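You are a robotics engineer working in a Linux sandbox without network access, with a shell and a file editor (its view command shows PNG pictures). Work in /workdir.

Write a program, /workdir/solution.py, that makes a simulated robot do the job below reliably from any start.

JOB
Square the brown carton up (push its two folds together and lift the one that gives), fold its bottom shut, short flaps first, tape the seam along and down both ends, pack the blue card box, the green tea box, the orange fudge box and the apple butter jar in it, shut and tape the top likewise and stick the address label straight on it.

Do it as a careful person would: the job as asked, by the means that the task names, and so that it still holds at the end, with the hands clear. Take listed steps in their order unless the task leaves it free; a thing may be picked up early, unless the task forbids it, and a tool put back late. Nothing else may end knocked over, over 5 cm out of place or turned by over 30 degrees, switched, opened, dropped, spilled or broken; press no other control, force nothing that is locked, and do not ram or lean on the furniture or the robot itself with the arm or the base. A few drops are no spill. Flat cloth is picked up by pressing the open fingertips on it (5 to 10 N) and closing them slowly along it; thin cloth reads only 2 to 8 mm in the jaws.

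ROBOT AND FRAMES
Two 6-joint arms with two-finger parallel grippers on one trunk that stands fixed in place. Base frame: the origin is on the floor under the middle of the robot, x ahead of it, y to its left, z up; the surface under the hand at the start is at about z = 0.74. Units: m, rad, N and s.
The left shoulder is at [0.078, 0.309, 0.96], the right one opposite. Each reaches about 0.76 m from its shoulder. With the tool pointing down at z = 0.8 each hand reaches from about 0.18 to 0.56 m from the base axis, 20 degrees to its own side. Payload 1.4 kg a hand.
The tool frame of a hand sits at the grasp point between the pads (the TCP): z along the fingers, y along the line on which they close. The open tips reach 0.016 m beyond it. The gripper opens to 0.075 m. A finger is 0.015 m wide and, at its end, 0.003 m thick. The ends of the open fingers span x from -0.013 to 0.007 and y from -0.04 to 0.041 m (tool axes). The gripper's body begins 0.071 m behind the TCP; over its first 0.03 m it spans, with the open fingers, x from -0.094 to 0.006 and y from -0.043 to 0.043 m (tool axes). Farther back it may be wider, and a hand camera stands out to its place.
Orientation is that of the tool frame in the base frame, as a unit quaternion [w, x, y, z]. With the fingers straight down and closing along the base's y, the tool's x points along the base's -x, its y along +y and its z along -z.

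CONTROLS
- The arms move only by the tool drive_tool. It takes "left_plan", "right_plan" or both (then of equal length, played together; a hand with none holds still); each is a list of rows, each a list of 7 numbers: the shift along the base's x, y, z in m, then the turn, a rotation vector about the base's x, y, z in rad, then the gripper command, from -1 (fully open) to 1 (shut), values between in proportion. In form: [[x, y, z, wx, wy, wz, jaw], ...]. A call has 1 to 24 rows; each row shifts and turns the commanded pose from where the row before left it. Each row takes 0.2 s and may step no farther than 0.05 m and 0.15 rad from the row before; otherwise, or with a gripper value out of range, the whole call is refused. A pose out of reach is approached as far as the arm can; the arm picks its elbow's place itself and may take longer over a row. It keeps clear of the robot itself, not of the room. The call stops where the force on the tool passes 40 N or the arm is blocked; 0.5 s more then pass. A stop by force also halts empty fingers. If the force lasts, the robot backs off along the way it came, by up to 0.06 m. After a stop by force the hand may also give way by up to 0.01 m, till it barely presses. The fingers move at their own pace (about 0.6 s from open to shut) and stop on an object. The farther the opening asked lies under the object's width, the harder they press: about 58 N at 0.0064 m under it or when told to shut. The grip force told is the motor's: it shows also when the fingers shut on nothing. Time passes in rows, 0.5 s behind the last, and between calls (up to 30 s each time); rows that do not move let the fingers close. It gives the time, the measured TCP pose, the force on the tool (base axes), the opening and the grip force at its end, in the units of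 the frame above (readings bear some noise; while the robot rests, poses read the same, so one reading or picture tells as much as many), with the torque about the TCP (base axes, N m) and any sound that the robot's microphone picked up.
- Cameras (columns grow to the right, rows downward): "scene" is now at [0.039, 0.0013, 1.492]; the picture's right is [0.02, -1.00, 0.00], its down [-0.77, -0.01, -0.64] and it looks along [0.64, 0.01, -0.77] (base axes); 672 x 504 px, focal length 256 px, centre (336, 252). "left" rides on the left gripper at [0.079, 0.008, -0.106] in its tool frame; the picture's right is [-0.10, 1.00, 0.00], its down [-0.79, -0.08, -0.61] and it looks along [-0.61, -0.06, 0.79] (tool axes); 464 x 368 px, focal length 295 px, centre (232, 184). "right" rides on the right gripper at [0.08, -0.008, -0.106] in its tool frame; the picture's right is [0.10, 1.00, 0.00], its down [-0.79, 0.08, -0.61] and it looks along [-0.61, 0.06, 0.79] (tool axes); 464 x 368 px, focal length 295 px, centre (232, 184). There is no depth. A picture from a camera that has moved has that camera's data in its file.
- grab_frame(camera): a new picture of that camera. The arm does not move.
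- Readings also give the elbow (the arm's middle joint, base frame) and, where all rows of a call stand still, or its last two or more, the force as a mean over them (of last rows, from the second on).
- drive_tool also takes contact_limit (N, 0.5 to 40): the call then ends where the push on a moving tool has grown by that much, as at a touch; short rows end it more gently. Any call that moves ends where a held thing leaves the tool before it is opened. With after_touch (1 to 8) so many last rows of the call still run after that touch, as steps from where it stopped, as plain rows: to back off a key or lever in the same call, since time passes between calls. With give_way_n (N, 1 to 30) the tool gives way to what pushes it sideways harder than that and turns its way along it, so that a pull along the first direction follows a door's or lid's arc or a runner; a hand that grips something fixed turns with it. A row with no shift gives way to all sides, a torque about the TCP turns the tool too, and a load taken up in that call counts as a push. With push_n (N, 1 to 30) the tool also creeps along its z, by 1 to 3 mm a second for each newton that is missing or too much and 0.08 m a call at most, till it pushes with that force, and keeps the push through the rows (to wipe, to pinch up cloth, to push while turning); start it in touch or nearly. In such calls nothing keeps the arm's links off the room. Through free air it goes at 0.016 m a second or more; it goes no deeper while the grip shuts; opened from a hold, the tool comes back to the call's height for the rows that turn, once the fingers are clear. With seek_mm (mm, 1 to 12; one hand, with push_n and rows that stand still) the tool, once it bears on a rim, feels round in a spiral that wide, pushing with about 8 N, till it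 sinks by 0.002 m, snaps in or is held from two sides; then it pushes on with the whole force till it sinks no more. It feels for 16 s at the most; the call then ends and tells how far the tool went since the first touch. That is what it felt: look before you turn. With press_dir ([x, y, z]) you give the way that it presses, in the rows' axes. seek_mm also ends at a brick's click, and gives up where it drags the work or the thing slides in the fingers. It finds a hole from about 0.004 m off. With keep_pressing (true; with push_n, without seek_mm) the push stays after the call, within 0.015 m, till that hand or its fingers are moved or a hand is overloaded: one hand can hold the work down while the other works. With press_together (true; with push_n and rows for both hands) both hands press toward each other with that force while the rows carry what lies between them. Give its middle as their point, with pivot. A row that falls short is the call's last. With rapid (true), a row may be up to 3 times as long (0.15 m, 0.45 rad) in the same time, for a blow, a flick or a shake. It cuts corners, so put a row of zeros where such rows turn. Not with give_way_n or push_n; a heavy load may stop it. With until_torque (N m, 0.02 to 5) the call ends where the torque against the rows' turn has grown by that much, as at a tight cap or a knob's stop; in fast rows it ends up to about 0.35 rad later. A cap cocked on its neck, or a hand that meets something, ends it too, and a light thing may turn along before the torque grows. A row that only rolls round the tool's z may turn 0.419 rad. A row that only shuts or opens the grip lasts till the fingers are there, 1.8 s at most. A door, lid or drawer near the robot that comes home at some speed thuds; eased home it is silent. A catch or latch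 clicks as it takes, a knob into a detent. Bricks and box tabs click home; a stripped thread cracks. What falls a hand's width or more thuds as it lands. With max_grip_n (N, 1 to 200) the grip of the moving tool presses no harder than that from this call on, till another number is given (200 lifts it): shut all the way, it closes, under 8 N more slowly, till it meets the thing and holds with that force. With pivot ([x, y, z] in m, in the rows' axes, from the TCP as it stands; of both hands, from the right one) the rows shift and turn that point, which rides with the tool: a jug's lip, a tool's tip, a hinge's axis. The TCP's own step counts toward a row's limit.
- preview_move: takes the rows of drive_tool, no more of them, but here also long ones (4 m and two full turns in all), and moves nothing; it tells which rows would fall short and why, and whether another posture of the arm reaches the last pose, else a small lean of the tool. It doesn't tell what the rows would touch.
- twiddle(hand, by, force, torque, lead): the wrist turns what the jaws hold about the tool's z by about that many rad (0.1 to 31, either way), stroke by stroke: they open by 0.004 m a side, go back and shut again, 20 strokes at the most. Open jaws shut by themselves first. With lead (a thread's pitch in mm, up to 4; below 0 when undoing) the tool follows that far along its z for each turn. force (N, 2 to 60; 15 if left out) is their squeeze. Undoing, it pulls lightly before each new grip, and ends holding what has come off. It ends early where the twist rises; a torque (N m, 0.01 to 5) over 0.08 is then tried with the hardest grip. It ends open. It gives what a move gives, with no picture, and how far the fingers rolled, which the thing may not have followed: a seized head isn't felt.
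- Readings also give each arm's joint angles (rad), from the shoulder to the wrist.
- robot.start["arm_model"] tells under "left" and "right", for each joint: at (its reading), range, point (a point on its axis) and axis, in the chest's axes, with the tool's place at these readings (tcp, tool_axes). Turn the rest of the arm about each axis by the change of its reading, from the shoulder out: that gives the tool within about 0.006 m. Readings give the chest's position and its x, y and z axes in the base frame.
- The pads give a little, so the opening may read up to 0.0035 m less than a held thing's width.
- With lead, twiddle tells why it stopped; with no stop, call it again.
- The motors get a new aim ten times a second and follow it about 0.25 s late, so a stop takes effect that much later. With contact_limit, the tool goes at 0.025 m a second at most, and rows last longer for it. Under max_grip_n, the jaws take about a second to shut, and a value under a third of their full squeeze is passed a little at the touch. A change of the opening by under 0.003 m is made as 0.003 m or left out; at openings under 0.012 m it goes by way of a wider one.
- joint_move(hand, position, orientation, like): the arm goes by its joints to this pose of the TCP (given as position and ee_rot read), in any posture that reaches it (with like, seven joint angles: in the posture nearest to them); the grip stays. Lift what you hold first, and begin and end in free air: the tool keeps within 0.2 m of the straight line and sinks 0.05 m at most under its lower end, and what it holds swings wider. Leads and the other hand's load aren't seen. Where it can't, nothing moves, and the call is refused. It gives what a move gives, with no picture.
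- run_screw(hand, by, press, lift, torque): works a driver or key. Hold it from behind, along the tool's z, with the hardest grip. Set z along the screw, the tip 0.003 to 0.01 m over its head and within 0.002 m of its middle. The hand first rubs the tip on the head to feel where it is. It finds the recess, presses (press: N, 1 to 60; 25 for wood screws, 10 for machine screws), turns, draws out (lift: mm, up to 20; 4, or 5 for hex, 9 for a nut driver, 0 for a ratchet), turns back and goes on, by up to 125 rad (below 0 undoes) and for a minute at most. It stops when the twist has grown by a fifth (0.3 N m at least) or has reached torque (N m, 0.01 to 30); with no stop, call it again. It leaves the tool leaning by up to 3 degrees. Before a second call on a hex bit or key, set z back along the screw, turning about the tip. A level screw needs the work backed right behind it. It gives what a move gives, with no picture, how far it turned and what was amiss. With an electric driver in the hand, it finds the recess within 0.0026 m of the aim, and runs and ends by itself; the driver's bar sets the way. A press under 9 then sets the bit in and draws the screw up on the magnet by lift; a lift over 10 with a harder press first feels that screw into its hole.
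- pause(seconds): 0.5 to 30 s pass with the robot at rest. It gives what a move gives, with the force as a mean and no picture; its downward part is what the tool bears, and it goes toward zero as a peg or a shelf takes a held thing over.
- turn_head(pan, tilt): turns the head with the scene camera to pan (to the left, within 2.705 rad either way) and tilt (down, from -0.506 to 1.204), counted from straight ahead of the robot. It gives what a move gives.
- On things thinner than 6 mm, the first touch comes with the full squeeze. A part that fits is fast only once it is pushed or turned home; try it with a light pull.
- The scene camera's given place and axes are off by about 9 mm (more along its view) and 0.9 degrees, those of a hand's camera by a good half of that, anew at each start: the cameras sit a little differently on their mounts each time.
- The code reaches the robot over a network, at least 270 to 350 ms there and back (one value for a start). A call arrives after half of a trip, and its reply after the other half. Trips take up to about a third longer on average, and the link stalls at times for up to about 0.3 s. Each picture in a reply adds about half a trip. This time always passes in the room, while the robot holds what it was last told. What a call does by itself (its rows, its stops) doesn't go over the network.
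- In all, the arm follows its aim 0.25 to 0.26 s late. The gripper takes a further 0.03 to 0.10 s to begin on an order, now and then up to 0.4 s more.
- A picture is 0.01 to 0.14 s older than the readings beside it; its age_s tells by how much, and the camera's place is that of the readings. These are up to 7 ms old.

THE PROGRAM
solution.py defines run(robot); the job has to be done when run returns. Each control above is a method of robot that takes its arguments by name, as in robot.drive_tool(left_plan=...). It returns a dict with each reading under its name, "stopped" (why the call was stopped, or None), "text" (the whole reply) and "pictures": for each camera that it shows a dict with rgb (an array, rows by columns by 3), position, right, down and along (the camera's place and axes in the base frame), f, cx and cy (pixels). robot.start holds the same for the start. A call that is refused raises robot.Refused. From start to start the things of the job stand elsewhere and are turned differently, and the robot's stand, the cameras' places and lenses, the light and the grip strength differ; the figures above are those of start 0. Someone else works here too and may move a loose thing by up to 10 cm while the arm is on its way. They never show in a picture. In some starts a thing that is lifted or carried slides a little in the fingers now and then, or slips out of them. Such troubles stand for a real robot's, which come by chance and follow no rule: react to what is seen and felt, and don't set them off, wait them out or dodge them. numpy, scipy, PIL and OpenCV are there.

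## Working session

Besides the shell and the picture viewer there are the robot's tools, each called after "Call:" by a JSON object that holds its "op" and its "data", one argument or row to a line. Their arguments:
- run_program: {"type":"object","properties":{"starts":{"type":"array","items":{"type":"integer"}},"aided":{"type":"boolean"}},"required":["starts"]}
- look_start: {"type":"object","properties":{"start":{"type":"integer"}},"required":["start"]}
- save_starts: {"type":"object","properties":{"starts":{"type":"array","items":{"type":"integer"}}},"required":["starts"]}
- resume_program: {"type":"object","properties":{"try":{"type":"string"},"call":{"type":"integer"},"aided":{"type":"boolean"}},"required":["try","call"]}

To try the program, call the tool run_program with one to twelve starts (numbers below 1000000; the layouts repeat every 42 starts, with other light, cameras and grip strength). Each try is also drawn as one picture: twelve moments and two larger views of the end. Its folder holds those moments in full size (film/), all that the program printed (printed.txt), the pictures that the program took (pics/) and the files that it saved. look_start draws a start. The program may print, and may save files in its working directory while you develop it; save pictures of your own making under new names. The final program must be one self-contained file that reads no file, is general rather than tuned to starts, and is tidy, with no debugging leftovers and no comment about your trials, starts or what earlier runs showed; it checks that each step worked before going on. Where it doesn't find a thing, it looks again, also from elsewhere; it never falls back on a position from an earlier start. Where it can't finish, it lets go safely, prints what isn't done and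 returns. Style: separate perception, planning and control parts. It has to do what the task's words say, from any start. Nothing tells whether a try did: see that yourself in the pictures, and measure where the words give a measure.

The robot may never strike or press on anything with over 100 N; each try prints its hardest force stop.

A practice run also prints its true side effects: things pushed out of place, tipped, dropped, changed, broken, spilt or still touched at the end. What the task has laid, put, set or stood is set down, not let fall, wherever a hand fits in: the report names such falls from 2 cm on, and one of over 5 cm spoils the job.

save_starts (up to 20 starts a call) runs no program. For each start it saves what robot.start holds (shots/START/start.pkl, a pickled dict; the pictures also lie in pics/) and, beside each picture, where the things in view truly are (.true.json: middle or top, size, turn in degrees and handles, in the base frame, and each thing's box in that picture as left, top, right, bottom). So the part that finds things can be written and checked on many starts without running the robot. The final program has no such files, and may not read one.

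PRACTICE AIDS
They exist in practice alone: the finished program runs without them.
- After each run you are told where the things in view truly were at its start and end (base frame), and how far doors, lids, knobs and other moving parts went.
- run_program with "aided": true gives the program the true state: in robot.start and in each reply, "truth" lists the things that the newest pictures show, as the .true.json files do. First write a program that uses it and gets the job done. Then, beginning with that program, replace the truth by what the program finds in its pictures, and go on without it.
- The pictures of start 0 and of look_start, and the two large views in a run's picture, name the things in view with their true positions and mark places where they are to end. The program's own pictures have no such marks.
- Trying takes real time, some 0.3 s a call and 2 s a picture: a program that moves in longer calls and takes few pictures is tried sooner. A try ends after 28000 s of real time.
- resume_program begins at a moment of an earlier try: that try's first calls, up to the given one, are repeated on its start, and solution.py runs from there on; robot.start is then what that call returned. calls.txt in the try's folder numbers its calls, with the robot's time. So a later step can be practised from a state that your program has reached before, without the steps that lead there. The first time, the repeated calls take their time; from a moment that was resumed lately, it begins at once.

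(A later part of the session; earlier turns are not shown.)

View /workdir/v/a.png

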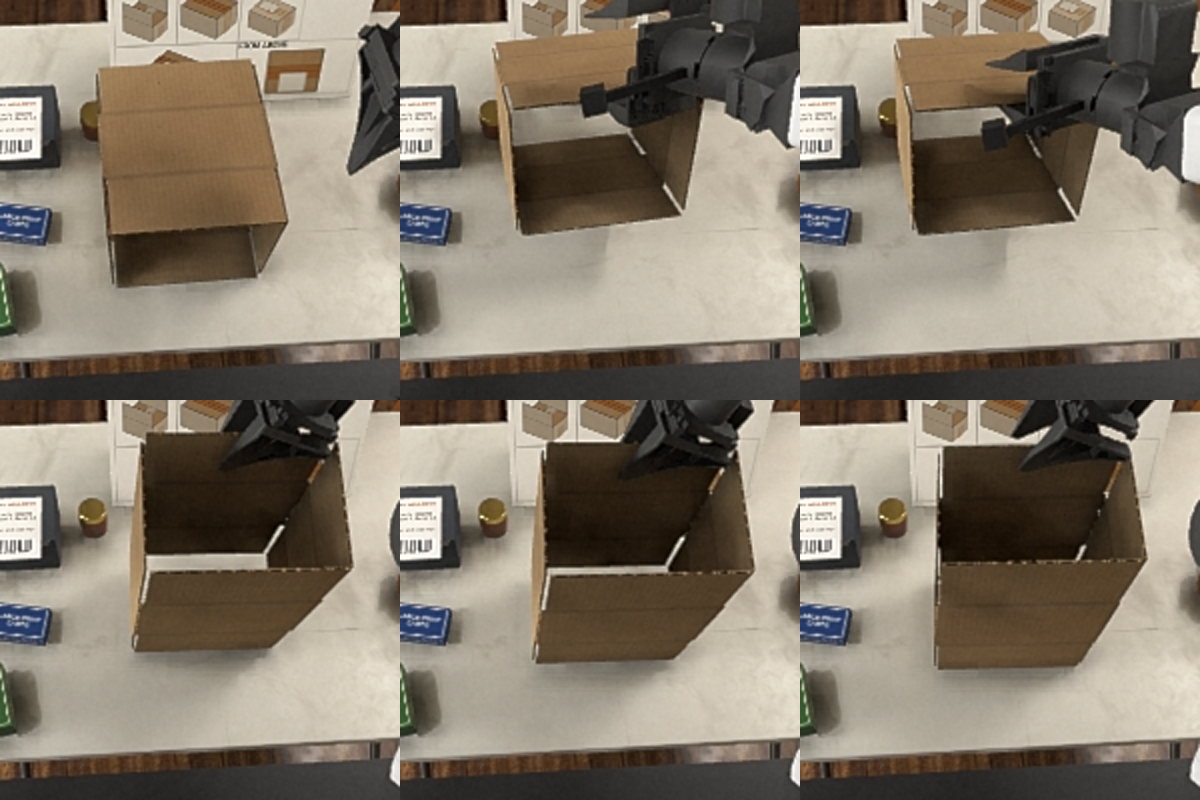

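```bash
cd /workdir
python3 - <<'E'
import pickle
c=pickle.load(open('runs/029_start19/calls.pkl','rb'))
for x in c: print(x[1]['time'],x[1]['right_finger_gap'],x[1]['right_finger_force'],x[2])
E
cat > e.py <<'E'
def run(robot):
    b=Bot(robot)
    b.pic(Rr)
    r=b.grip(Rr,1); print(r['text'][:150], b.gap(Rr), r['right_finger_force'])
    b.pic(Rr)
    b.go(L,*T([.36,.10,.98],Rz(-60)@Ry(-60)@DOWN)); b.pic(L)
E
./mk.sh e.py 029 46
```

```text
78.0 0.0 41.0 {'left': 1, 'right': 1}
79.4 0.0 41.2 {'left': 1, 'right': 1}
83.3 0.075 0.0 {'left': 1, 'right': -1}
85.1 0.075 0.0 {'left': 1, 'right': -1}
88.6 0.075 0.1 {'left': 1, 'right': -1}
91.8 0.034 59.6 {'left': 1, 'right': np.float64(1.0)}
95.7 0.034 60.1 {'left': 1, 'right': 1}
97.6 0.034 60.0 {'left': 1, 'right': 1}
99.4 0.0489 0.0 {'left': 1, 'right': -0.3}
100.6 0.0489 0.0 {'left': 1, 'right': -0.3}46 92.1 s grab_frame
```

Call:
{"op": "resume_program", "data": {
  "try": "029_start19",
  "call": 46,
  "aided": true
}}

```text
start 19: the program ran to its end; ended at 99 s after 5 calls; force stops 0; side effects: care carton back bottom is still touched; picture: runs/030_start19/film.png
truly, at the start (base frame, m): blue card box middle [0.434, 0.144, 0.75], turned -100.0 degrees; brown carton inside top [0.404, -0.172, 0.823], turned -87.0 degrees; green tea box middle [0.302, 0.18, 0.759], turned 10.0 degrees; orange fudge box middle [0.436, 0.259, 0.755], turned 123.0 degrees; apple butter jar middle [0.615, 0.021, 0.764], turned 136.0 degrees; address label middle [0.565, 0.14, 0.815], turned -90.0 degrees; brown carton left bottom flap middle [0.36, -0.144, 0.748], turned to 0.0 degrees (shut 90.0, open 0.0); brown carton front bottom flap middle [0.358, -0.174, 0.742], turned to 0.0 degrees (shut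 90.0, open 0.0); brown carton left wall middle [0.447, -0.14, 0.748], turned to 2.0 degrees (shut 90.0, open 0.0); brown carton back bottom flap middle [0.364, -0.334, 0.751], turned to 0.0 degrees (shut 90.0, open 0.0); brown carton back wall middle [0.456, -0.33, 0.751], turned to 178.0 degrees (shut 90.0, open 0.0); brown carton left top flap middle [0.535, -0.136, 0.748], turned to 0.0 degrees (shut 90.0, open 0.0); brown carton front top flap middle [0.54, -0.166, 0.742], turned to 0.0 degrees (shut 90.0, open 0.0); brown carton back top flap middle [0.547, -0.326, 0.751], turned to 0.0 degrees (shut 90.0, open 0.0); red tape gun middle [0.434, -0.536, 0.769], turned 10.0 degrees; leaflet middle [0.759, -0.22, 0.873], turned -90.0 degrees
truly, at the end (base frame, m): brown carton middle [0.473, -0.104, 0.796], turned -86.0 degrees; blue card box middle [0.434, 0.144, 0.75], turned -100.0 degrees; brown carton inside top [0.468, -0.107, 0.889], turned -86.0 degrees; green tea box middle [0.302, 0.18, 0.759], turned 10.0 degrees; orange fudge box middle [0.436, 0.259, 0.755], turned 123.0 degrees; apple butter jar middle [0.621, 0.023, 0.764], turned 136.0 degrees; address label middle [0.565, 0.14, 0.815], turned -90.0 degrees; brown carton back bottom flap middle [0.463, -0.114, 0.983], turned to -0.0 degrees (shut 90.0, open 0.0); brown carton back wall middle [0.544, -0.107, 0.944], turned to 91.3 degrees (shut 90.0, open 0.0); brown carton left bottom flap middle [0.423, -0.001, 0.912], turned to 0.2 degrees (shut 90.0, open 0.0); brown carton right bottom flap middle [0.438, -0.223, 0.904], turned to 0.8 degrees (shut 90.0, open 0.0); brown carton left wall middle [0.501, 0.006, 0.874], turned to 88.7 degrees (shut 90.0, open 0.0); brown carton front bottom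 flap middle [0.391, -0.111, 0.836], turned to -0.0 degrees (shut 90.0, open 0.0); brown carton right wall middle [0.516, -0.217, 0.866], turned to 88.7 degrees (shut 90.0, open 0.0); brown carton back top flap middle [0.626, -0.1, 0.904], turned to -0.0 degrees (shut 90.0, open 0.0); brown carton left top flap middle [0.58, 0.012, 0.836], turned to 1.3 degrees (shut 90.0, open 0.0)
truly, parts that move: brown carton left bottom flap turns from 90 (shut) to 0 (open) degrees: 0 at the start, 0 to 0.2 on the way, 0.2 at the end; brown carton front bottom flap turns from 90 (shut) to 0 (open) degrees: 0 at the start, 0 to 0 on the way, -0 at the end; brown carton left wall turns from 90 (shut) to 0 (open) degrees: 2 at the start, 2 to 88.7 on the way, 88.7 at the end; brown carton back bottom flap turns from 90 (shut) to 0 (open) degrees: 0 at the start, -0.8 to 0 on the way, -0 at the end; brown carton back wall turns from 90 (shut) to 0 (open) degrees: 178 at the start, 89 to 178 on the way, 91.3 at the end; brown carton left top flap turns from 90 (shut) to 0 (open) degrees: 0 at the start, 0 to 1.3 on the way, 1.3 at the end; brown carton front top flap turns from 90 (shut) to 0 (open) degrees: 0 at the start, 0 to 4.8 on the way, 4.8 at the end; brown carton back top flap turns from 90 (shut) to 0 (open) degrees: 0 at the start, 0 to 0 on the way, -0 at the end
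time: 93.8
left_position: [0.3316, 0.1508, 0.9924]
left_ee_rot: [-0.001, -0.001, 1.0, 0.001]
left_force: [1.5, -0.5, 0.3]
left_mean force: [1.21, -0.6 0.034 60.1
98s l tip [361 102 979] err [ 1  2 -1] 0.4deg push [ 0.8 -0.8 -0.5] g0.0
```

```bash
cd /workdir && python3 hm.py 030 3 1 -3 -2 -1
```

```text
(no output)
```

View /workdir/v/a.png

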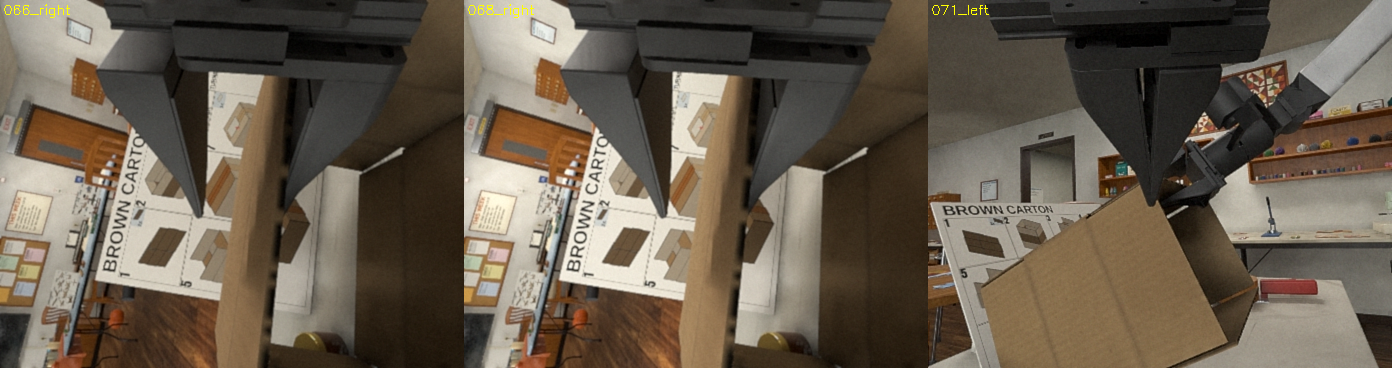

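```bash
cd /workdir
cat >> s2.py <<'E'
def stand_pose(b):
    c,R=box_pose(b); ay=R[:,1]*np.sign(R[1,1]); ay[2]=0; ay/=np.linalg.norm(ay); W=np.c_[np.cross(ay,[0,0,1]),ay,[0,0,1]]
    return c+V(0,0,.051),W
def shorts(b,end=140,r=.06):
    c,W=stand_pose(b)
    def tip(sg,th,off=.004):
        a=np.radians(th); return T(c+W@V(0,sg*(.1117-r*np.sin(a)+off*np.cos(a)),-.004+r*np.cos(a)+off*np.sin(a)),W@Ry(-25)@Rx(-sg*np.interp(th,[0,90,140],[35,25,15]))@DOWN,1)
    b.go(L,*T(c+W@V(0,.17,.11),tip(1,0)[1],1),quiet=1)
    b.go(Rr,*T(c+W@V(0,-.17,.11),tip(-1,0)[1],1),quiet=1)
    b.go2(tip(1,0,.02),tip(-1,0,.02))
    for ths in([-5,0,5,10,15,20],range(25,91,5),range(95,end+1,5)):
        b.rows({h:b.path(h,[tip(sg,t) for t in ths],n=1) for h,sg in((L,1),(Rr,-1))}); b.show(L); b.show(Rr); box_pose(b)
    b.note(b.robot.pause(seconds=4))
    b.rows({h:b.path(h,[tip(sg,t) for t in range(end,50,-10)],n=1) for h,sg in((L,1),(Rr,-1))})
    b.go2(T(c+W@V(0,.13,.11),tip(1,0)[1],1),T(c+W@V(0,-.13,.11),tip(-1,0)[1],1)); box_pose(b)
E
cat s2.py > e.py; cat >> e.py <<'E'
def run(robot):
    b=Bot(robot)
    b.go(Rr,*T([.50,-.15,1.04],Ry(-25)@b.R(Rr)),quiet=1)
    b.go(Rr,*T([.46,-.30,1.05],Ry(-30)@Rx(35)@DOWN),quiet=1)
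    shorts(b)
E
./mk.sh e.py 029 53
```

```text
53 100.9 s grab_frame
```

Call:
{"op": "resume_program", "data": {
  "try": "029_start19",
  "call": 53,
  "aided": true
}}

```text
start 19: the program ran to its end; ended at 132 s after 16 calls; force stops 0; side effects: none; picture: runs/031_start19/film.png
truly, at the start (base frame, m): blue card box middle [0.434, 0.144, 0.75], turned -100.0 degrees; brown carton inside top [0.404, -0.172, 0.823], turned -87.0 degrees; green tea box middle [0.302, 0.18, 0.759], turned 10.0 degrees; orange fudge box middle [0.436, 0.259, 0.755], turned 123.0 degrees; apple butter jar middle [0.615, 0.021, 0.764], turned 136.0 degrees; address label middle [0.565, 0.14, 0.815], turned -90.0 degrees; brown carton left bottom flap middle [0.36, -0.144, 0.748], turned to 0.0 degrees (shut 90.0, open 0.0); brown carton front bottom flap middle [0.358, -0.174, 0.742], turned to 0.0 degrees (shut 90.0, open 0.0); brown carton left wall middle [0.447, -0.14, 0.748], turned to 2.0 degrees (shut 90.0, open 0.0); brown carton back bottom flap middle [0.364, -0.334, 0.751], turned to 0.0 degrees (shut 90.0, open 0.0); brown carton back wall middle [0.456, -0.33, 0.751], turned to 178.0 degrees (shut 90.0, open 0.0); brown carton left top flap middle [0.535, -0.136, 0.748], turned to 0.0 degrees (shut 90.0, open 0.0); brown carton front top flap middle [0.54, -0.166, 0.742], turned to 0.0 degrees (shut 90.0, open 0.0); brown carton back top flap middle [0.547, -0.326, 0.751], turned to 0.0 degrees (shut 90.0, open 0.0); red tape gun middle [0.434, -0.536, 0.769], turned 10.0 degrees; leaflet middle [0.759, -0.22, 0.873], turned -90.0 degrees
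truly, at the end (base frame, m): brown carton middle [0.361, -0.08, 0.871], turned -91.0 degrees; blue card box middle [0.434, 0.144, 0.75], turned -100.0 degrees; brown carton inside top [0.443, -0.081, 0.916], turned -91.0 degrees; green tea box middle [0.302, 0.18, 0.759], turned 10.0 degrees; orange fudge box middle [0.436, 0.259, 0.755], turned 123.0 degrees; apple butter jar middle [0.621, 0.023, 0.764], turned 136.0 degrees; address label middle [0.565, 0.14, 0.815], turned -90.0 degrees; brown carton left bottom flap middle [0.442, -0.001, 0.949], turned to 40.1 degrees (shut 90.0, open 0.0); brown carton right bottom flap middle [0.441, -0.197, 0.959], turned to 1.5 degrees (shut 90.0, open 0.0); brown carton front bottom flap middle [0.36, -0.08, 0.963], turned to -1.5 degrees (shut 90.0, open 0.0); brown carton back bottom flap middle [0.524, -0.093, 0.963], turned to -0.5 degrees (shut 90.0, open 0.0); brown carton left wall middle [0.444, 0.025, 0.871], turned to 85.9 degrees (shut 90.0, open 0.0); brown carton right wall middle [0.441, -0.198, 0.871], turned to 85.9 degrees (shut 90.0, open 0.0); brown carton back wall middle [0.524, -0.093, 0.871], turned to 94.1 degrees (shut 90.0, open 0.0); brown carton right top flap middle [0.441, -0.198, 0.784], turned to -0.0 degrees (shut 90.0, open 0.0); brown carton left top flap middle [0.444, 0.024, 0.784], turned to 1.3 degrees (shut 90.0, open 0.0)
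truly, parts that move: brown carton left bottom flap turns from 90 (shut) to 0 (open) degrees: 0 at the start, 0 to 59.4 on the way, 40.1 at the end; brown carton front bottom flap turns from 90 (shut) to 0 (open) degrees: 0 at the start, -1.8 to 0 on the way, -1.5 at the end; brown carton left wall turns from 90 (shut) to 0 (open) degrees: 2 at the start, 2 to 88.7 on the way, 85.9 at the end; brown carton back bottom flap turns from 90 (shut) to 0 (open) degrees: 0 at the start, -1.5 to 0 on the way, -0.5 at the end; brown carton back wall turns from 90 (shut) to 0 (open) degrees: 178 at the start, 91.3 to 178 on the way, 94.1 at the end; brown carton left top flap turns from 90 (shut) to 0 (open) degrees: 0 at the start, 0 to 1.3 on the way, 1.3 at the end; brown carton front top flap turns from 90 (shut) to 0 (open) degrees: 0 at the start, -3.3 to 0.3 on the way, 0.3 at the end; brown carton back top flap turns from 90 (shut) to 0 (open) degrees: 0 at the start, 0 to 0.1 on the way, 0.1 at the end
   BOX [ 429 -150  871] top [ 0. -0. -1.] left [ 0.05  1.   -0.  ] 10 lw=86 rw=86
112s l tip [438 -17 978] err [ 2  1 -1] 0.1deg push [0.  0.2 0. ] g0.0
112s r tip [ 424 -280  955] err [  2   1 -23] 0.3deg push [-6.2 -6.1  9.4] g0.0
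114s l tip [437 -43 976]  push [ 0.2 -2.5 -1.7] g0.0
114s r tip [ 428 -256  953]  push [-5.7 -2.9  8.4] g0.0
   BOX [ 431 -144  871] top [ 0.  0. -1.] left [0.05 1.   0.  ] 10 lbf=7 lw=86 rbf=5 rw=86
118s l tip [436 -96 929]  push [-0.4 -0.8 -1.3] g0.0
118s r tip [ 430 -205  901]  push [-7.3 -4.7 11.1] g0.0
   BOX [441 -93 871] top [ 0.  0. -1.] left [0.04 1.   0.  ] 10 lbf=59 lw=87 rw=87
122s l tip [445 -95 910]  push [ 1.4 -0.5 -6.4] g0.0
122s r tip [ 451 -205  885]  push [-7.1 -6.3  3.8] g0.0
   BOX [448 -86 871] top [ 0.  0. -1.] left [0.03 1.   0.  ] 10 ftf=-3 lbf=51 lw=85 rbf=3 rw=85
132s l tip [ 438  -20 1025] err [ 2 -1 -7] 0.6deg push [-0.7  1.1  1.7] g0.0
132s r tip [ 422 -278 1007] err [  0   1 -25] 0.4deg push [-6.2 -5.9  9.7] g0.0
   BOX [442 -86 871] top [ 0. -0. -1.] left [ 0.03  1.   -0.  ] 10 lbf=40 lw=85 rw=85
```

```bash
cd /workdir && python3 - <<'E'
s=open('lib.py').read()
s=s.replace("""                for h in paths: s.cmd[h]=(s.p(h),s.R(h))
                break""","""                for h in paths: s.cmd[h]=(s.p(h),s.R(h))
                s.rec(r); break""")
open('lib.py','w').write(s)
E
./mk.sh e.py
```

```text
(no output)
```

Call:
{"op": "resume_program", "data": {
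  "try": "029_start19",
  "call": 53,
  "aided": true
}}

```text
start 19: the program ran to its end; ended at 126 s after 16 calls; force stops 0; side effects: care carton back bottom is still touched; picture: runs/032_start19/film.png
truly, at the start (base frame, m): blue card box middle [0.434, 0.144, 0.75], turned -100.0 degrees; brown carton inside top [0.404, -0.172, 0.823], turned -87.0 degrees; green tea box middle [0.302, 0.18, 0.759], turned 10.0 degrees; orange fudge box middle [0.436, 0.259, 0.755], turned 123.0 degrees; apple butter jar middle [0.615, 0.021, 0.764], turned 136.0 degrees; address label middle [0.565, 0.14, 0.815], turned -90.0 degrees; brown carton left bottom flap middle [0.36, -0.144, 0.748], turned to 0.0 degrees (shut 90.0, open 0.0); brown carton front bottom flap middle [0.358, -0.174, 0.742], turned to 0.0 degrees (shut 90.0, open 0.0); brown carton left wall middle [0.447, -0.14, 0.748], turned to 2.0 degrees (shut 90.0, open 0.0); brown carton back bottom flap middle [0.364, -0.334, 0.751], turned to 0.0 degrees (shut 90.0, open 0.0); brown carton back wall middle [0.456, -0.33, 0.751], turned to 178.0 degrees (shut 90.0, open 0.0); brown carton left top flap middle [0.535, -0.136, 0.748], turned to 0.0 degrees (shut 90.0, open 0.0); brown carton front top flap middle [0.54, -0.166, 0.742], turned to 0.0 degrees (shut 90.0, open 0.0); brown carton back top flap middle [0.547, -0.326, 0.751], turned to 0.0 degrees (shut 90.0, open 0.0); red tape gun middle [0.434, -0.536, 0.769], turned 10.0 degrees; leaflet middle [0.759, -0.22, 0.873], turned -90.0 degrees
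truly, at the end (base frame, m): brown carton middle [0.602, -0.344, 0.884], turned -6.0 degrees; blue card box middle [0.434, 0.144, 0.75], turned -100.0 degrees; brown carton inside top [0.539, -0.306, 0.941], turned -6.0 degrees; green tea box middle [0.302, 0.18, 0.759], turned 10.0 degrees; orange fudge box middle [0.436, 0.259, 0.755], turned 123.0 degrees; apple butter jar middle [0.621, 0.023, 0.764], turned 136.0 degrees; address label middle [0.565, 0.14, 0.815], turned -90.0 degrees; brown carton back bottom flap middle [0.522, -0.285, 1.042], turned to 0.1 degrees (shut 90.0, open 0.0); brown carton right bottom flap middle [0.609, -0.349, 1.068], turned to -0.5 degrees (shut 90.0, open 0.0); brown carton back wall middle [0.579, -0.229, 0.998], turned to 113.5 degrees (shut 90.0, open 0.0); brown carton left bottom flap middle [0.463, -0.331, 0.899], turned to 0.2 degrees (shut 90.0, open 0.0); brown carton front bottom flap middle [0.545, -0.399, 0.928], turned to -0.0 degrees (shut 90.0, open 0.0); brown carton right wall middle [0.664, -0.295, 1.025], turned to 66.5 degrees (shut 90.0, open 0.0); brown carton left wall middle [0.518, -0.278, 0.857], turned to 66.5 degrees (shut 90.0, open 0.0); brown carton back top flap middle [0.637, -0.174, 0.954], turned to 0.1 degrees (shut 90.0, open 0.0); brown carton right top flap middle [0.719, -0.242, 0.983], turned to -0.0 degrees (shut 90.0, open 0.0)
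truly, parts that move: brown carton left bottom flap turns from 90 (shut) to 0 (open) degrees: 0 at the start, 0 to 0.2 on the way, 0.2 at the end; brown carton front bottom flap turns from 90 (shut) to 0 (open) degrees: 0 at the start, 0 to 0 on the way, -0 at the end; brown carton left wall turns from 90 (shut) to 0 (open) degrees: 2 at the start, 2 to 87.2 on the way, 66.5 at the end; brown carton back bottom flap turns from 90 (shut) to 0 (open) degrees: 0 at the start, -8.5 to 1.2 on the way, 0.1 at the end; brown carton back wall turns from 90 (shut) to 0 (open) degrees: 178 at the start, 92.8 to 178 on the way, 113.5 at the end; brown carton left top flap turns from 90 (shut) to 0 (open) degrees: 0 at the start, -0.7 to 1.3 on the way, -0.1 at the end; brown carton front top flap turns from 90 (shut) to 0 (open) degrees: 0 at the start, 0 to 2.1 on the way, 2.1 at the end; brown carton back top flap turns from 90 (shut) to 0 (open) degrees: 0 at the start, 0 to 0.1 on the way, 0.1 at the end
-32  54  34] 7.4deg push [ 0.3 -0.4 -0. ] g0.0
112s r tip [ 484 -307 1058] err [-143    9   10] 49.8deg push [ 0.1 -0.   0. ] g2.5
  IK left [ 0.384 -0.145  1.072] [1.03 0.81 0.45 1.41 2.12 1.67] 0.025
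  IK right [ 0.501 -0.317  1.068] [-0.25  0.99  0.03  1.54  0.84 -0.6 ] 0.08
  STOP left hand out of reach, approached as far as the arm can: row 1 (row 1: joint 4 at its end (1 is at the shoulder); short by 0.032 m and 0.052 rad)
114s l tip [ 378 -121 1072]  push [ 0.1 -0.1  0. ] g0.0
114s r tip [ 485 -307 1057]  push [ 0.   0.  -0.1] g2.5
   BOX [ 573 -290  944] top [ 0.65  0.59 -0.48] left [-0.72  0.27 -0.64] 12 lw=62 rw=62
  IK left [ 0.399 -0.156  1.069] [1.01 0.84 0.43 1.37 2.11 1.66] 0.027
  IK right [ 0.498 -0.314  1.067] [-0.24  0.98  0.06  1.54  0.85 -0.6 ] 0.075
  STOP left hand out of reach, approached as far as the arm can: row 1 (row 1: joint 4 at its end (1 is at the shoulder); short by 0.046 m and 0.052 rad)
116s l tip [ 381 -123 1072]  push [-0.1  0.1  0. ] g0.0
116s r tip [ 487 -307 1056]  push [ 0.  -0.1  0.2] g2.5
   BOX [ 577 -291  943] top [ 0.65  0.59 -0.48] left [-0.72  0.26 -0.65] 12 lw=62 rw=62
  IK left [ 0.4   -0.151  1.056] [1.   0.86 0.43 1.38 2.09 1.67] 0.032
  IK right [ 0.495 -0.309  1.055] [-0.22  0.83  0.39  1.54  0.87 -0.6 ] 0.079
  STOP left hand out of reach, approached as far as the arm can: row 1 (row 1: joint 4 at its end (1 is at the shoulder); short by 0.045 m and 0.07 rad)
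118s l tip [ 382 -125 1066]  push [-0.1  0.1  0. ] g0.0
118s r tip [ 490 -305 1053]  push [ 0.   0.1 -0. ] g2.5
   BOX [ 582 -290  942] top [ 0.64  0.6  -0.48] left [-0.71  0.23 -0.66] 12 lw=65 rw=65
  IK left [ 0.395 -0.148  1.041] [1.01 0.88 0.43 1.4  2.08 1.7 ] 0.043
  IK right [ 0.501 -0.309  1.043] [-0.21  0.75  0.6   1.54  0.9  -0.61] 0.022
  STOP left hand out of reach, approached as far as the arm can: row 1 (row 1: joint 4 at its end (1 is at the shoulder); short by 0.045 m and 0.105 rad)
  IK left [ 0.377 -0.131  1.077] [1.02 0.82 0.37 1.49 2.1  1.65] 0.025
  IK right [ 0.508 -0.314  1.068] [-0.23  0.99  0.03  1.54  0.86 -0.63] 0.072
  STOP left hand out of reach, approached as far as the arm can: row 1 (row 1: joint 4 at its end (1 is at the shoulder); short by 0.006 m and 0.0 rad)
125s l tip [ 384 -128 1065] err [-18  36 -36] 4.7deg push [ 0.  -0.  -0.1] g0.0
125s r tip [ 495 -303 1048] err [-130   12  -54] 46.0deg push [ 0.2 -0.  -0. ] g2.5
   BOX [ 591 -287  941] top [ 0.63  0.61 -0.48] left [-0.7   0.18 -0.69] 12 ftf=2 lw=66 rw=66
```

```bash
cd /workdir && python3 - <<'E'
s=open('lib.py').read()
s=s.replace("s.rec(r); break","s.rec(r)\n                if not kw.get('contact_limit') and not s.lax: raise SystemExit\n                break")
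s=s.replace("s.log=[];","s.log=[]; s.lax=False;")
s=s.replace("(-1 if s.r[h+'_finger_gap']>0.07 else 1)","(1 if s.r[h+'_finger_force']>2 else 1-2*min(1,s.r[h+'_finger_gap']/.075))")
open('lib.py','w').write(s)
s=open('s2.py').read()
s=s.replace("b.grip(h,-.3); b.go(h,b.cmd[h][0]+[0,0,.04]); box_pose(b)","b.grip(h,0); b.go(h,b.cmd[h][0]+[-.004,0,.035],Ry(-12)@b.cmd[h][1]); box_pose(b)")
open('s2.py','w').write(s)
E
cat s2.py > e.py; cat >> e.py <<'E'
def run(robot):
    b=Bot(robot)
    b.go(L,*T([.33,.15,.98],DOWN),quiet=1)
    b.go(Rr,*T([.33,-.25,1.0],b.R(Rr)),quiet=1)
    flipP(b,Rr,(.41,-.15),gam=25,cam=-1)
    b.go(Rr,*T([.46,-.15,1.05],Ry(-30)@Rx(20)@DOWN),quiet=1)
    shorts(b)
E
./mk.sh e.py 025 37
```

```text
37 74.1 s grab_frame
```

Call:
{"op": "resume_program", "data": {
  "try": "025_start19",
  "call": 37,
  "aided": true
}}

```text
start 19: the program ran to its end; ended at 97 s after 10 calls; force stops 0; side effects: care carton back bottom is still touched; picture: runs/033_start19/film.png
truly, at the start (base frame, m): blue card box middle [0.434, 0.144, 0.75], turned -100.0 degrees; brown carton inside top [0.404, -0.172, 0.823], turned -87.0 degrees; green tea box middle [0.302, 0.18, 0.759], turned 10.0 degrees; orange fudge box middle [0.436, 0.259, 0.755], turned 123.0 degrees; apple butter jar middle [0.615, 0.021, 0.764], turned 136.0 degrees; address label middle [0.565, 0.14, 0.815], turned -90.0 degrees; brown carton left bottom flap middle [0.36, -0.144, 0.748], turned to 0.0 degrees (shut 90.0, open 0.0); brown carton front bottom flap middle [0.358, -0.174, 0.742], turned to 0.0 degrees (shut 90.0, open 0.0); brown carton left wall middle [0.447, -0.14, 0.748], turned to 2.0 degrees (shut 90.0, open 0.0); brown carton back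 bottom flap middle [0.364, -0.334, 0.751], turned to 0.0 degrees (shut 90.0, open 0.0); brown carton back wall middle [0.456, -0.33, 0.751], turned to 178.0 degrees (shut 90.0, open 0.0); brown carton left top flap middle [0.535, -0.136, 0.748], turned to 0.0 degrees (shut 90.0, open 0.0); brown carton front top flap middle [0.54, -0.166, 0.742], turned to 0.0 degrees (shut 90.0, open 0.0); brown carton back top flap middle [0.547, -0.326, 0.751], turned to 0.0 degrees (shut 90.0, open 0.0); red tape gun middle [0.434, -0.536, 0.769], turned 10.0 degrees; leaflet middle [0.759, -0.22, 0.873], turned -90.0 degrees
truly, at the end (base frame, m): brown carton middle [0.36, -0.14, 0.897], turned -87.0 degrees; blue card box middle [0.434, 0.144, 0.75], turned -100.0 degrees; brown carton inside top [0.434, -0.137, 0.953], turned -87.0 degrees; green tea box middle [0.302, 0.18, 0.759], turned 10.0 degrees; orange fudge box middle [0.436, 0.259, 0.755], turned 123.0 degrees; apple butter jar middle [0.618, 0.022, 0.764], turned 136.0 degrees; address label middle [0.565, 0.14, 0.815], turned -90.0 degrees; brown carton back bottom flap middle [0.51, -0.141, 1.012], turned to -2.9 degrees (shut 90.0, open 0.0); brown carton back wall middle [0.522, -0.138, 0.922], turned to 92.3 degrees (shut 90.0, open 0.0); brown carton right bottom flap middle [0.433, -0.253, 0.993], turned to 0.8 degrees (shut 90.0, open 0.0); brown carton left bottom flap middle [0.422, -0.03, 0.998], turned to 0.2 degrees (shut 90.0, open 0.0); brown carton right wall middle [0.447, -0.251, 0.906], turned to 87.7 degrees (shut 90.0, open 0.0); brown carton front bottom flap middle [0.346, -0.143, 0.987], turned to -0.0 degrees (shut 90.0, open 0.0); brown carton left wall middle [0.436, -0.027, 0.912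], turned to 87.7 degrees (shut 90.0, open 0.0); brown carton back top flap middle [0.536, -0.135, 0.831], turned to -0.0 degrees (shut 90.0, open 0.0); brown carton right top flap middle [0.46, -0.248, 0.82], turned to -0.0 degrees (shut 90.0, open 0.0)
truly, parts that move: brown carton left bottom flap turns from 90 (shut) to 0 (open) degrees: 0 at the start, 0 to 0.2 on the way, 0.2 at the end; brown carton front bottom flap turns from 90 (shut) to 0 (open) degrees: 0 at the start, 0 to 0 on the way, -0 at the end; brown carton left wall turns from 90 (shut) to 0 (open) degrees: 2 at the start, 2 to 91 on the way, 87.7 at the end; brown carton back bottom flap turns from 90 (shut) to 0 (open) degrees: 0 at the start, -2.9 to 0 on the way, -2.9 at the end; brown carton back wall turns from 90 (shut) to 0 (open) degrees: 178 at the start, 89 to 178 on the way, 92.3 at the end; brown carton left top flap turns from 90 (shut) to 0 (open) degrees: 0 at the start, 0 to 1.3 on the way, 1.3 at the end; brown carton front top flap turns from 90 (shut) to 0 (open) degrees: 0 at the start, 0 to 3.3 on the way, 1.3 at the end; brown carton back top flap turns from 90 (shut) to 0 (open) degrees: 0 at the start, 0 to 0 on the way, -0 at the end
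   BOX [ 456 -104  824] top [1.   0.03 0.  ] left [-0.03  1.   -0.01] 10 lw=91 rw=91
85s r tip [ 299 -103  950] err [ 2 -2  5] 0.4deg push [ 5.4  1.9 -1.9] g75.0
87s r tip [ 360 -100  918] err [0 0 4] 0.1deg push [ 6.1  2.  -2.3] g75.0
   BOX [ 507 -104  875] top [ 0.88  0.06 -0.47] left [-0.07  1.   -0.  ] 10 lw=90 rw=90
93s r tip [ 468  -99 1005]  push [ 0.5 -0.   0.2] g2.5
   BOX [ 496 -106  878] top [ 0.86  0.04 -0.52] left [-0.05  1.   -0.01] 10 ftf=3 lw=88 rw=88
  IK right [ 0.492 -0.148  1.002] [ 0.27  0.81  0.58  1.54  1.15 -1.3 ] 0.041
  STOP right hand out of reach, approached as far as the arm can: row 13 (row 13: joint 4 at its end (1 is at the shoulder); short by 0.009 m and 0.07 rad)
```

```bash
cd /workdir
cat s2.py > e.py; cat >> e.py <<'E'
def run(robot):
    b=Bot(robot)
    b.go(Rr,*T([.50,-.15,1.03],Ry(-30)@b.R(Rr)),quiet=1)
    b.go(Rr,*T([.46,-.30,1.05],Ry(-30)@Rx(35)@DOWN),quiet=1)
    shorts(b)
E
./mk.sh e.py
```

```text
(no output)
```

Call:
{"op": "resume_program", "data": {
  "try": "029_start19",
  "call": 53,
  "aided": true
}}

```text
start 19: the program ran to its end; ended at 132 s after 16 calls; force stops 0; side effects: none; picture: runs/034_start19/film.png
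truly, at the start (base frame, m): blue card box middle [0.434, 0.144, 0.75], turned -100.0 degrees; brown carton inside top [0.404, -0.172, 0.823], turned -87.0 degrees; green tea box middle [0.302, 0.18, 0.759], turned 10.0 degrees; orange fudge box middle [0.436, 0.259, 0.755], turned 123.0 degrees; apple butter jar middle [0.615, 0.021, 0.764], turned 136.0 degrees; address label middle [0.565, 0.14, 0.815], turned -90.0 degrees; brown carton left bottom flap middle [0.36, -0.144, 0.748], turned to 0.0 degrees (shut 90.0, open 0.0); brown carton front bottom flap middle [0.358, -0.174, 0.742], turned to 0.0 degrees (shut 90.0, open 0.0); brown carton left wall middle [0.447, -0.14, 0.748], turned to 2.0 degrees (shut 90.0, open 0.0); brown carton back bottom flap middle [0.364, -0.334, 0.751], turned to 0.0 degrees (shut 90.0, open 0.0); brown carton back wall middle [0.456, -0.33, 0.751], turned to 178.0 degrees (shut 90.0, open 0.0); brown carton left top flap middle [0.535, -0.136, 0.748], turned to 0.0 degrees (shut 90.0, open 0.0); brown carton front top flap middle [0.54, -0.166, 0.742], turned to 0.0 degrees (shut 90.0, open 0.0); brown carton back top flap middle [0.547, -0.326, 0.751], turned to 0.0 degrees (shut 90.0, open 0.0); red tape gun middle [0.434, -0.536, 0.769], turned 10.0 degrees; leaflet middle [0.759, -0.22, 0.873], turned -90.0 degrees
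truly, at the end (base frame, m): brown carton middle [0.348, -0.142, 0.871], turned -92.0 degrees; blue card box middle [0.434, 0.144, 0.75], turned -100.0 degrees; brown carton inside top [0.43, -0.145, 0.916], turned -92.0 degrees; green tea box middle [0.302, 0.18, 0.759], turned 10.0 degrees; orange fudge box middle [0.436, 0.259, 0.755], turned 123.0 degrees; apple butter jar middle [0.621, 0.023, 0.764], turned 136.0 degrees; address label middle [0.565, 0.14, 0.815], turned -90.0 degrees; brown carton left bottom flap middle [0.431, -0.073, 0.934], turned to 67.0 degrees (shut 90.0, open 0.0); brown carton right bottom flap middle [0.429, -0.221, 0.931], turned to 72.0 degrees (shut 90.0, open 0.0); brown carton left wall middle [0.434, -0.036, 0.871], turned to 87.9 degrees (shut 90.0, open 0.0); brown carton front bottom flap middle [0.348, -0.142, 0.963], turned to -0.0 degrees (shut 90.0, open 0.0); brown carton right wall middle [0.426, -0.259, 0.871], turned to 87.9 degrees (shut 90.0, open 0.0); brown carton back bottom flap middle [0.513, -0.153, 0.963], turned to -1.4 degrees (shut 90.0, open 0.0); brown carton back wall middle [0.512, -0.153, 0.871], turned to 92.1 degrees (shut 90.0, open 0.0); brown carton left top flap middle [0.434, -0.037, 0.784], turned to 1.3 degrees (shut 90.0, open 0.0); brown carton right top flap middle [0.426, -0.259, 0.784], turned to -0.0 degrees (shut 90.0, open 0.0)
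truly, parts that move: brown carton left bottom flap turns from 90 (shut) to 0 (open) degrees: 0 at the start, 0 to 113.9 on the way, 67 at the end; brown carton front bottom flap turns from 90 (shut) to 0 (open) degrees: 0 at the start, -0.8 to 0 on the way, -0 at the end; brown carton left wall turns from 90 (shut) to 0 (open) degrees: 2 at the start, 2 to 88.1 on the way, 87.9 at the end; brown carton back bottom flap turns from 90 (shut) to 0 (open) degrees: 0 at the start, -1.4 to 0 on the way, -1.4 at the end; brown carton back wall turns from 90 (shut) to 0 (open) degrees: 178 at the start, 91.9 to 178 on the way, 92.1 at the end; brown carton left top flap turns from 90 (shut) to 0 (open) degrees: 0 at the start, 0 to 1.3 on the way, 1.3 at the end; brown carton front top flap turns from 90 (shut) to 0 (open) degrees: 0 at the start, 0 to 0 on the way, 0 at the end; brown carton back top flap turns from 90 (shut) to 0 (open) degrees: 0 at the start, 0 to 0.1 on the way, 0.1 at the end
   BOX [ 428 -148  871] top [ 0. -0. -1.] left [ 0.04  1.   -0.  ] 10 lw=87 rw=87
112s l tip [435 -16 981] err [0 1 3] 0.5deg push [ 0.2 -0.7 -0.9] g0.0
112s r tip [ 409 -282  981] err [-14  -2   3] 3.6deg push [ 1.8  4.  -2.5] g0.0
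115s l tip [433 -44 980]  push [ 0.4 -2.5 -2.2] g0.0
115s r tip [ 412 -253  978]  push [ 2.1  5.9 -3.5] g0.0
   BOX [ 430 -146  871] top [ 0. -0. -1.] left [ 0.04  1.   -0.  ] 10 lbf=7 lw=87 rbf=6 rw=87
119s l tip [434 -91 941]  push [ 1.6 -3.4 -5.2] g0.0
119s r tip [ 420 -207  939]  push [ 3.9  6.9 -9.5] g0.0
   BOX [ 434 -146  871] top [ 0.  0. -1.] left [0.05 1.   0.  ] 10 lbf=75 lw=87 rbf=78 rw=87
122s l tip [436 -90 907]  push [ 2.7 -1.3 -7.1] g0.0
122s r tip [ 422 -207  900]  push [  4.8   2.9 -12. ] g0.0
   BOX [ 434 -146  871] top [ 0. -0. -1.] left [0.04 1.   0.  ] 10 lbf=113 lw=88 rbf=121 rw=88
132s l tip [ 433  -18 1029] err [-1  0 -3] 0.5deg push [-0.4  0.7  0.8] g0.0
132s r tip [ 408 -280 1034] err [-15  -1   2] 3.7deg push [ 1.2  3.6 -1.6] g0.0
   BOX [ 430 -148  871] top [-0. -0. -1.] left [ 0.04  1.   -0.  ] 10 lbf=67 lw=87 rbf=72 rw=87
```

```bash
cd /workdir
cat >> s2.py <<'E'
def longs(b,r=.062):
    c,W=stand_pose(b)
    RR={L:W@Rz(-12)@Rx(-50)@DOWN,Rr:W@Ry(-55)@Rx(15)@DOWN}
    def tip(h,th,off=.005,F=0):
        sg=1 if h==L else -1
        a=np.radians(th); t=T(c+W@V(sg*(.0817-r*np.sin(a)+off*np.cos(a)),0,r*np.cos(a)+off*np.sin(a)),RR[h],1)
        return b.ff(h,t,W@V(-sg*np.cos(a),0,-np.sin(a))*F)
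    b.go(Rr,*T(c+W@V(-.12,-.08,.12),RR[Rr],1),quiet=1)
    b.go(L,*T(c+W@V(.06,.06,.12),W@Rx(-55)@DOWN,1),quiet=1)
    b.go(L,*T(c+W@V(.10,.0,.10),RR[L],1),quiet=1)
    b.go2(tip(L,0,.02),tip(Rr,0,.02))
    for ths in([-5,0,5,10,15,20,25,30],range(35,61,5),range(65,91,5)):
        b.rows({h:b.path(h,[tip(h,t,F=np.interp(t,[0,30,90],[0,3,6])) for t in ths],n=1) for h in(L,Rr)}); b.show(L); b.show(Rr); box_pose(b)
    b.note(b.robot.pause(seconds=8))
    b.go2(*[(b.p(h)+[0,0,.07],RR[h]) for h in(L,Rr)],step=.01); box_pose(b)
E
cat s2.py > e.py; cat >> e.py <<'E'
def run(robot):
    b=Bot(robot)
    longs(b)
E
./mk.sh e.py; tail -1 runs/034_start19/calls.txt; cat dry.py | head -50
```

```text
69 132.1 s grab_frame
import sys,pickle,json,glob,runpy,io,contextlib
from lib import *
class Mock:
    def __init__(s,n):
        s.start=pickle.load(open(f'/workdir/shots/{n}/start.pkl','rb')); s.n=0
        s.start['truth']=[t for f in glob.glob(f'/workdir/shots/{n}/pics/*.true.json') for t in json.load(open(f))['things']]
        s.q={h:np.array(s.start[h+'_joint angles'])[J] for h in ARM}
        s.c={h:ARM[h].fk(s.q[h]) for h in ARM}; s.g={h:.075 for h in ARM}; s.t=0
    def rep(s):
        r={'stopped':None,'text':'','time':s.t,'pictures':s.start['pictures'],'truth':s.start['truth']}
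        for h in ARM:
            p,R=ARM[h].fk(s.q[h]); q=np.zeros(7); q[J]=s.q[h]
            r.update({h+'_position':p,h+'_ee_rot':R2q(R),h+'_joint angles':q,h+'_force':[0,0,0],h+'_finger_gap':s.g[h],h+'_wrist_torque':[0,0,0]})
        return r
    def drive_tool(s,left_plan=None,right_plan=None,**k):
        s.n+=1; w={}
        for i in range(len(left_plan or right_plan)):
            s.t+=.2
            for h,pl in((L,left_plan),(Rr,right_plan)):
                if not pl: continue
                p,R=s.c[h]; s.c[h]=p,R=p+pl[i][:3],rotv(pl[i][3:6])@R; s.g[h]=.0375*(1-pl[i][6])
                s.q[h],e=ARM[h].ik(p,R,s.q[h])
                if e>.002: w[h+' ik']=(np.round(p,3),np.round(s.q[h],2),round(e,3))
                c=plat_clear(arm_balls(h,s.q[h],s.g[h]))
                if c<.012: w[h+' platform']=(np.round(p,3),round(c,3))
            d=ball_dist(*[arm_balls(h,s.q[h],s.g[h]) for h in ARM])
            if d<.012: w['arms']=round(d,3)
        if w:
            f=sys._getframe()
            while f.f_code.co_name!='run': f=f.f_back
            print('call',s.n,open('/workdir/solution.py').read().split('\n')[f.f_lineno-1].strip()[:70],w,file=sys.stderr)
        return s.rep()
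    def __getattr__(s,n): return lambda **k:s.rep()
import os; os.chdir('/tmp')
with contextlib.redirect_stdout(io.StringIO()):
    m=Mock(int(sys.argv[1])); runpy.run_path('/workdir/solution.py')['run'](m)
print('dry ok',m.n,'calls',round(m.t),'s')
```

Call:
{"op": "resume_program", "data": {
  "try": "034_start19",
  "call": 69,
  "aided": true
}}

```text
start 19: the program ran to its end; ended at 137 s after 3 calls; force stops 0; side effects: none; picture: runs/035_start19/film.png
truly, at the start (base frame, m): blue card box middle [0.434, 0.144, 0.75], turned -100.0 degrees; brown carton inside top [0.404, -0.172, 0.823], turned -87.0 degrees; green tea box middle [0.302, 0.18, 0.759], turned 10.0 degrees; orange fudge box middle [0.436, 0.259, 0.755], turned 123.0 degrees; apple butter jar middle [0.615, 0.021, 0.764], turned 136.0 degrees; address label middle [0.565, 0.14, 0.815], turned -90.0 degrees; brown carton left bottom flap middle [0.36, -0.144, 0.748], turned to 0.0 degrees (shut 90.0, open 0.0); brown carton front bottom flap middle [0.358, -0.174, 0.742], turned to 0.0 degrees (shut 90.0, open 0.0); brown carton left wall middle [0.447, -0.14, 0.748], turned to 2.0 degrees (shut 90.0, open 0.0); brown carton back bottom flap middle [0.364, -0.334, 0.751], turned to 0.0 degrees (shut 90.0, open 0.0); brown carton back wall middle [0.456, -0.33, 0.751], turned to 178.0 degrees (shut 90.0, open 0.0); brown carton left top flap middle [0.535, -0.136, 0.748], turned to 0.0 degrees (shut 90.0, open 0.0); brown carton front top flap middle [0.54, -0.166, 0.742], turned to 0.0 degrees (shut 90.0, open 0.0); brown carton back top flap middle [0.547, -0.326, 0.751], turned to 0.0 degrees (shut 90.0, open 0.0); red tape gun middle [0.434, -0.536,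 0.769], turned 10.0 degrees; leaflet middle [0.759, -0.22, 0.873], turned -90.0 degrees
truly, at the end (base frame, m): brown carton middle [0.348, -0.142, 0.871], turned -92.0 degrees; blue card box middle [0.434, 0.144, 0.75], turned -100.0 degrees; brown carton inside top [0.43, -0.145, 0.916], turned -92.0 degrees; green tea box middle [0.302, 0.18, 0.759], turned 10.0 degrees; orange fudge box middle [0.436, 0.259, 0.755], turned 123.0 degrees; apple butter jar middle [0.621, 0.023, 0.764], turned 136.0 degrees; address label middle [0.565, 0.14, 0.815], turned -90.0 degrees; brown carton left bottom flap middle [0.431, -0.073, 0.934], turned to 67.0 degrees (shut 90.0, open 0.0); brown carton front bottom flap middle [0.348, -0.142, 0.963], turned to -0.0 degrees (shut 90.0, open 0.0); brown carton back bottom flap middle [0.513, -0.153, 0.963], turned to -1.4 degrees (shut 90.0, open 0.0); brown carton right bottom flap middle [0.429, -0.221, 0.931], turned to 72.0 degrees (shut 90.0, open 0.0); brown carton left wall middle [0.434, -0.036, 0.871], turned to 87.9 degrees (shut 90.0, open 0.0); brown carton back wall middle [0.512, -0.153, 0.871], turned to 92.1 degrees (shut 90.0, open 0.0); brown carton right wall middle [0.426, -0.259, 0.871], turned to 87.9 degrees (shut 90.0, open 0.0); brown carton left top flap middle [0.434, -0.037, 0.784], turned to 1.3 degrees (shut 90.0, open 0.0); brown carton front top flap middle [0.349, -0.142, 0.78], turned to 1.0 degrees (shut 90.0, open 0.0)
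truly, parts that move: brown carton left bottom flap turns from 90 (shut) to 0 (open) degrees: 0 at the start, 0 to 113.9 on the way, 67 at the end; brown carton front bottom flap turns from 90 (shut) to 0 (open) degrees: 0 at the start, -0.8 to 0 on the way, -0 at the end; brown carton left wall turns from 90 (shut) to 0 (open) degrees: 2 at the start, 2 to 88.1 on the way, 87.9 at the end; brown carton back bottom flap turns from 90 (shut) to 0 (open) degrees: 0 at the start, -1.4 to 0 on the way, -1.4 at the end; brown carton back wall turns from 90 (shut) to 0 (open) degrees: 178 at the start, 91.9 to 178 on the way, 92.1 at the end; brown carton left top flap turns from 90 (shut) to 0 (open) degrees: 0 at the start, 0 to 1.3 on the way, 1.3 at the end; brown carton front top flap turns from 90 (shut) to 0 (open) degrees: 0 at the start, 0 to 1 on the way, 1 at the end; brown carton back top flap turns from 90 (shut) to 0 (open) degrees: 0 at the start, 0 to 0.1 on the way, 0.1 at the end
   BOX [ 430 -148  871] top [-0. -0. -1.] left [ 0.04  1.   -0.  ] 10 lbf=67 lw=87 rbf=72 rw=87
  IK left [ 0.48  -0.063  1.049] [0.47 1.12 0.09 1.37 0.82 0.63] 0.011
  STOP left hand out of reach, approached as far as the arm can: row 4 (row 4: the arm can't take that pose from this posture; short by 0.01 m and 0.052 rad)
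```

```bash
cd /workdir && cat lay.py | head -40; python3 lay.py; ls -t v | head -3
```

```text
import json,glob,numpy as np,cv2
S=300; W,H=330,250; im=np.full((H*7,W*6,3),255,np.uint8)
for n in range(42):
    T={t['name']:t for f in glob.glob(f'shots/{n}/pics/*.true.json') for t in json.load(open(f))['things']}
    ox,oy=W*(n%6),H*(n//6)
    P=lambda x,y:(int(ox+(0.38-y)*S),int(oy+(0.9-x)*S))
    def rect(c,sz,yaw,col,f=1):
        a=np.radians(yaw);u=np.array([np.cos(a),np.sin(a)]);v=np.array([-u[1],u[0]])
        pts=np.array([P(*(np.array(c[:2])+u*i*sz[0]/2+v*j*sz[1]/2)) for i,j in((1,1),(1,-1),(-1,-1),(-1,1))])
        cv2.fillPoly(im,[pts],col) if f else cv2.polylines(im,[pts],True,col)
    rect((.1,-.1),(.12,.9),0,(200,200,200))
    for k,col in(('blue card box',(255,0,0)),('green tea box',(0,160,0)),('orange fudge box',(0,120,255)),('apple butter jar',(0,200,200)),('label feeder',(60,60,60)),('leaflet',(200,160,160)),('red tape gun',(0,0,255))):
        if k in T: rect(T[k]['centre'],T[k]['size'],T[k]['yaw'],col)
    I=T['brown carton inside']; a=np.radians(I['yaw']);u=np.array([np.cos(a),np.sin(a)]);v=np.array([-u[1],u[0]])
    rect(np.array(I['top'][:2])+v*.045+u*.08,(.38,.262),I['yaw'],(80,120,160))
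    rect((.40,-.2),(.262,.38),0,(0,0,0),0)
    cv2.putText(im,str(n),(ox+3,oy+14),0,.5,0); cv2.rectangle(im,(ox,oy),(ox+W,oy+H),0)
cv2.imwrite('v/a.png',cv2.resize(im,None,fx=.75,fy=.75,interpolation=cv2.INTER_AREA))
a.png
b.png
```

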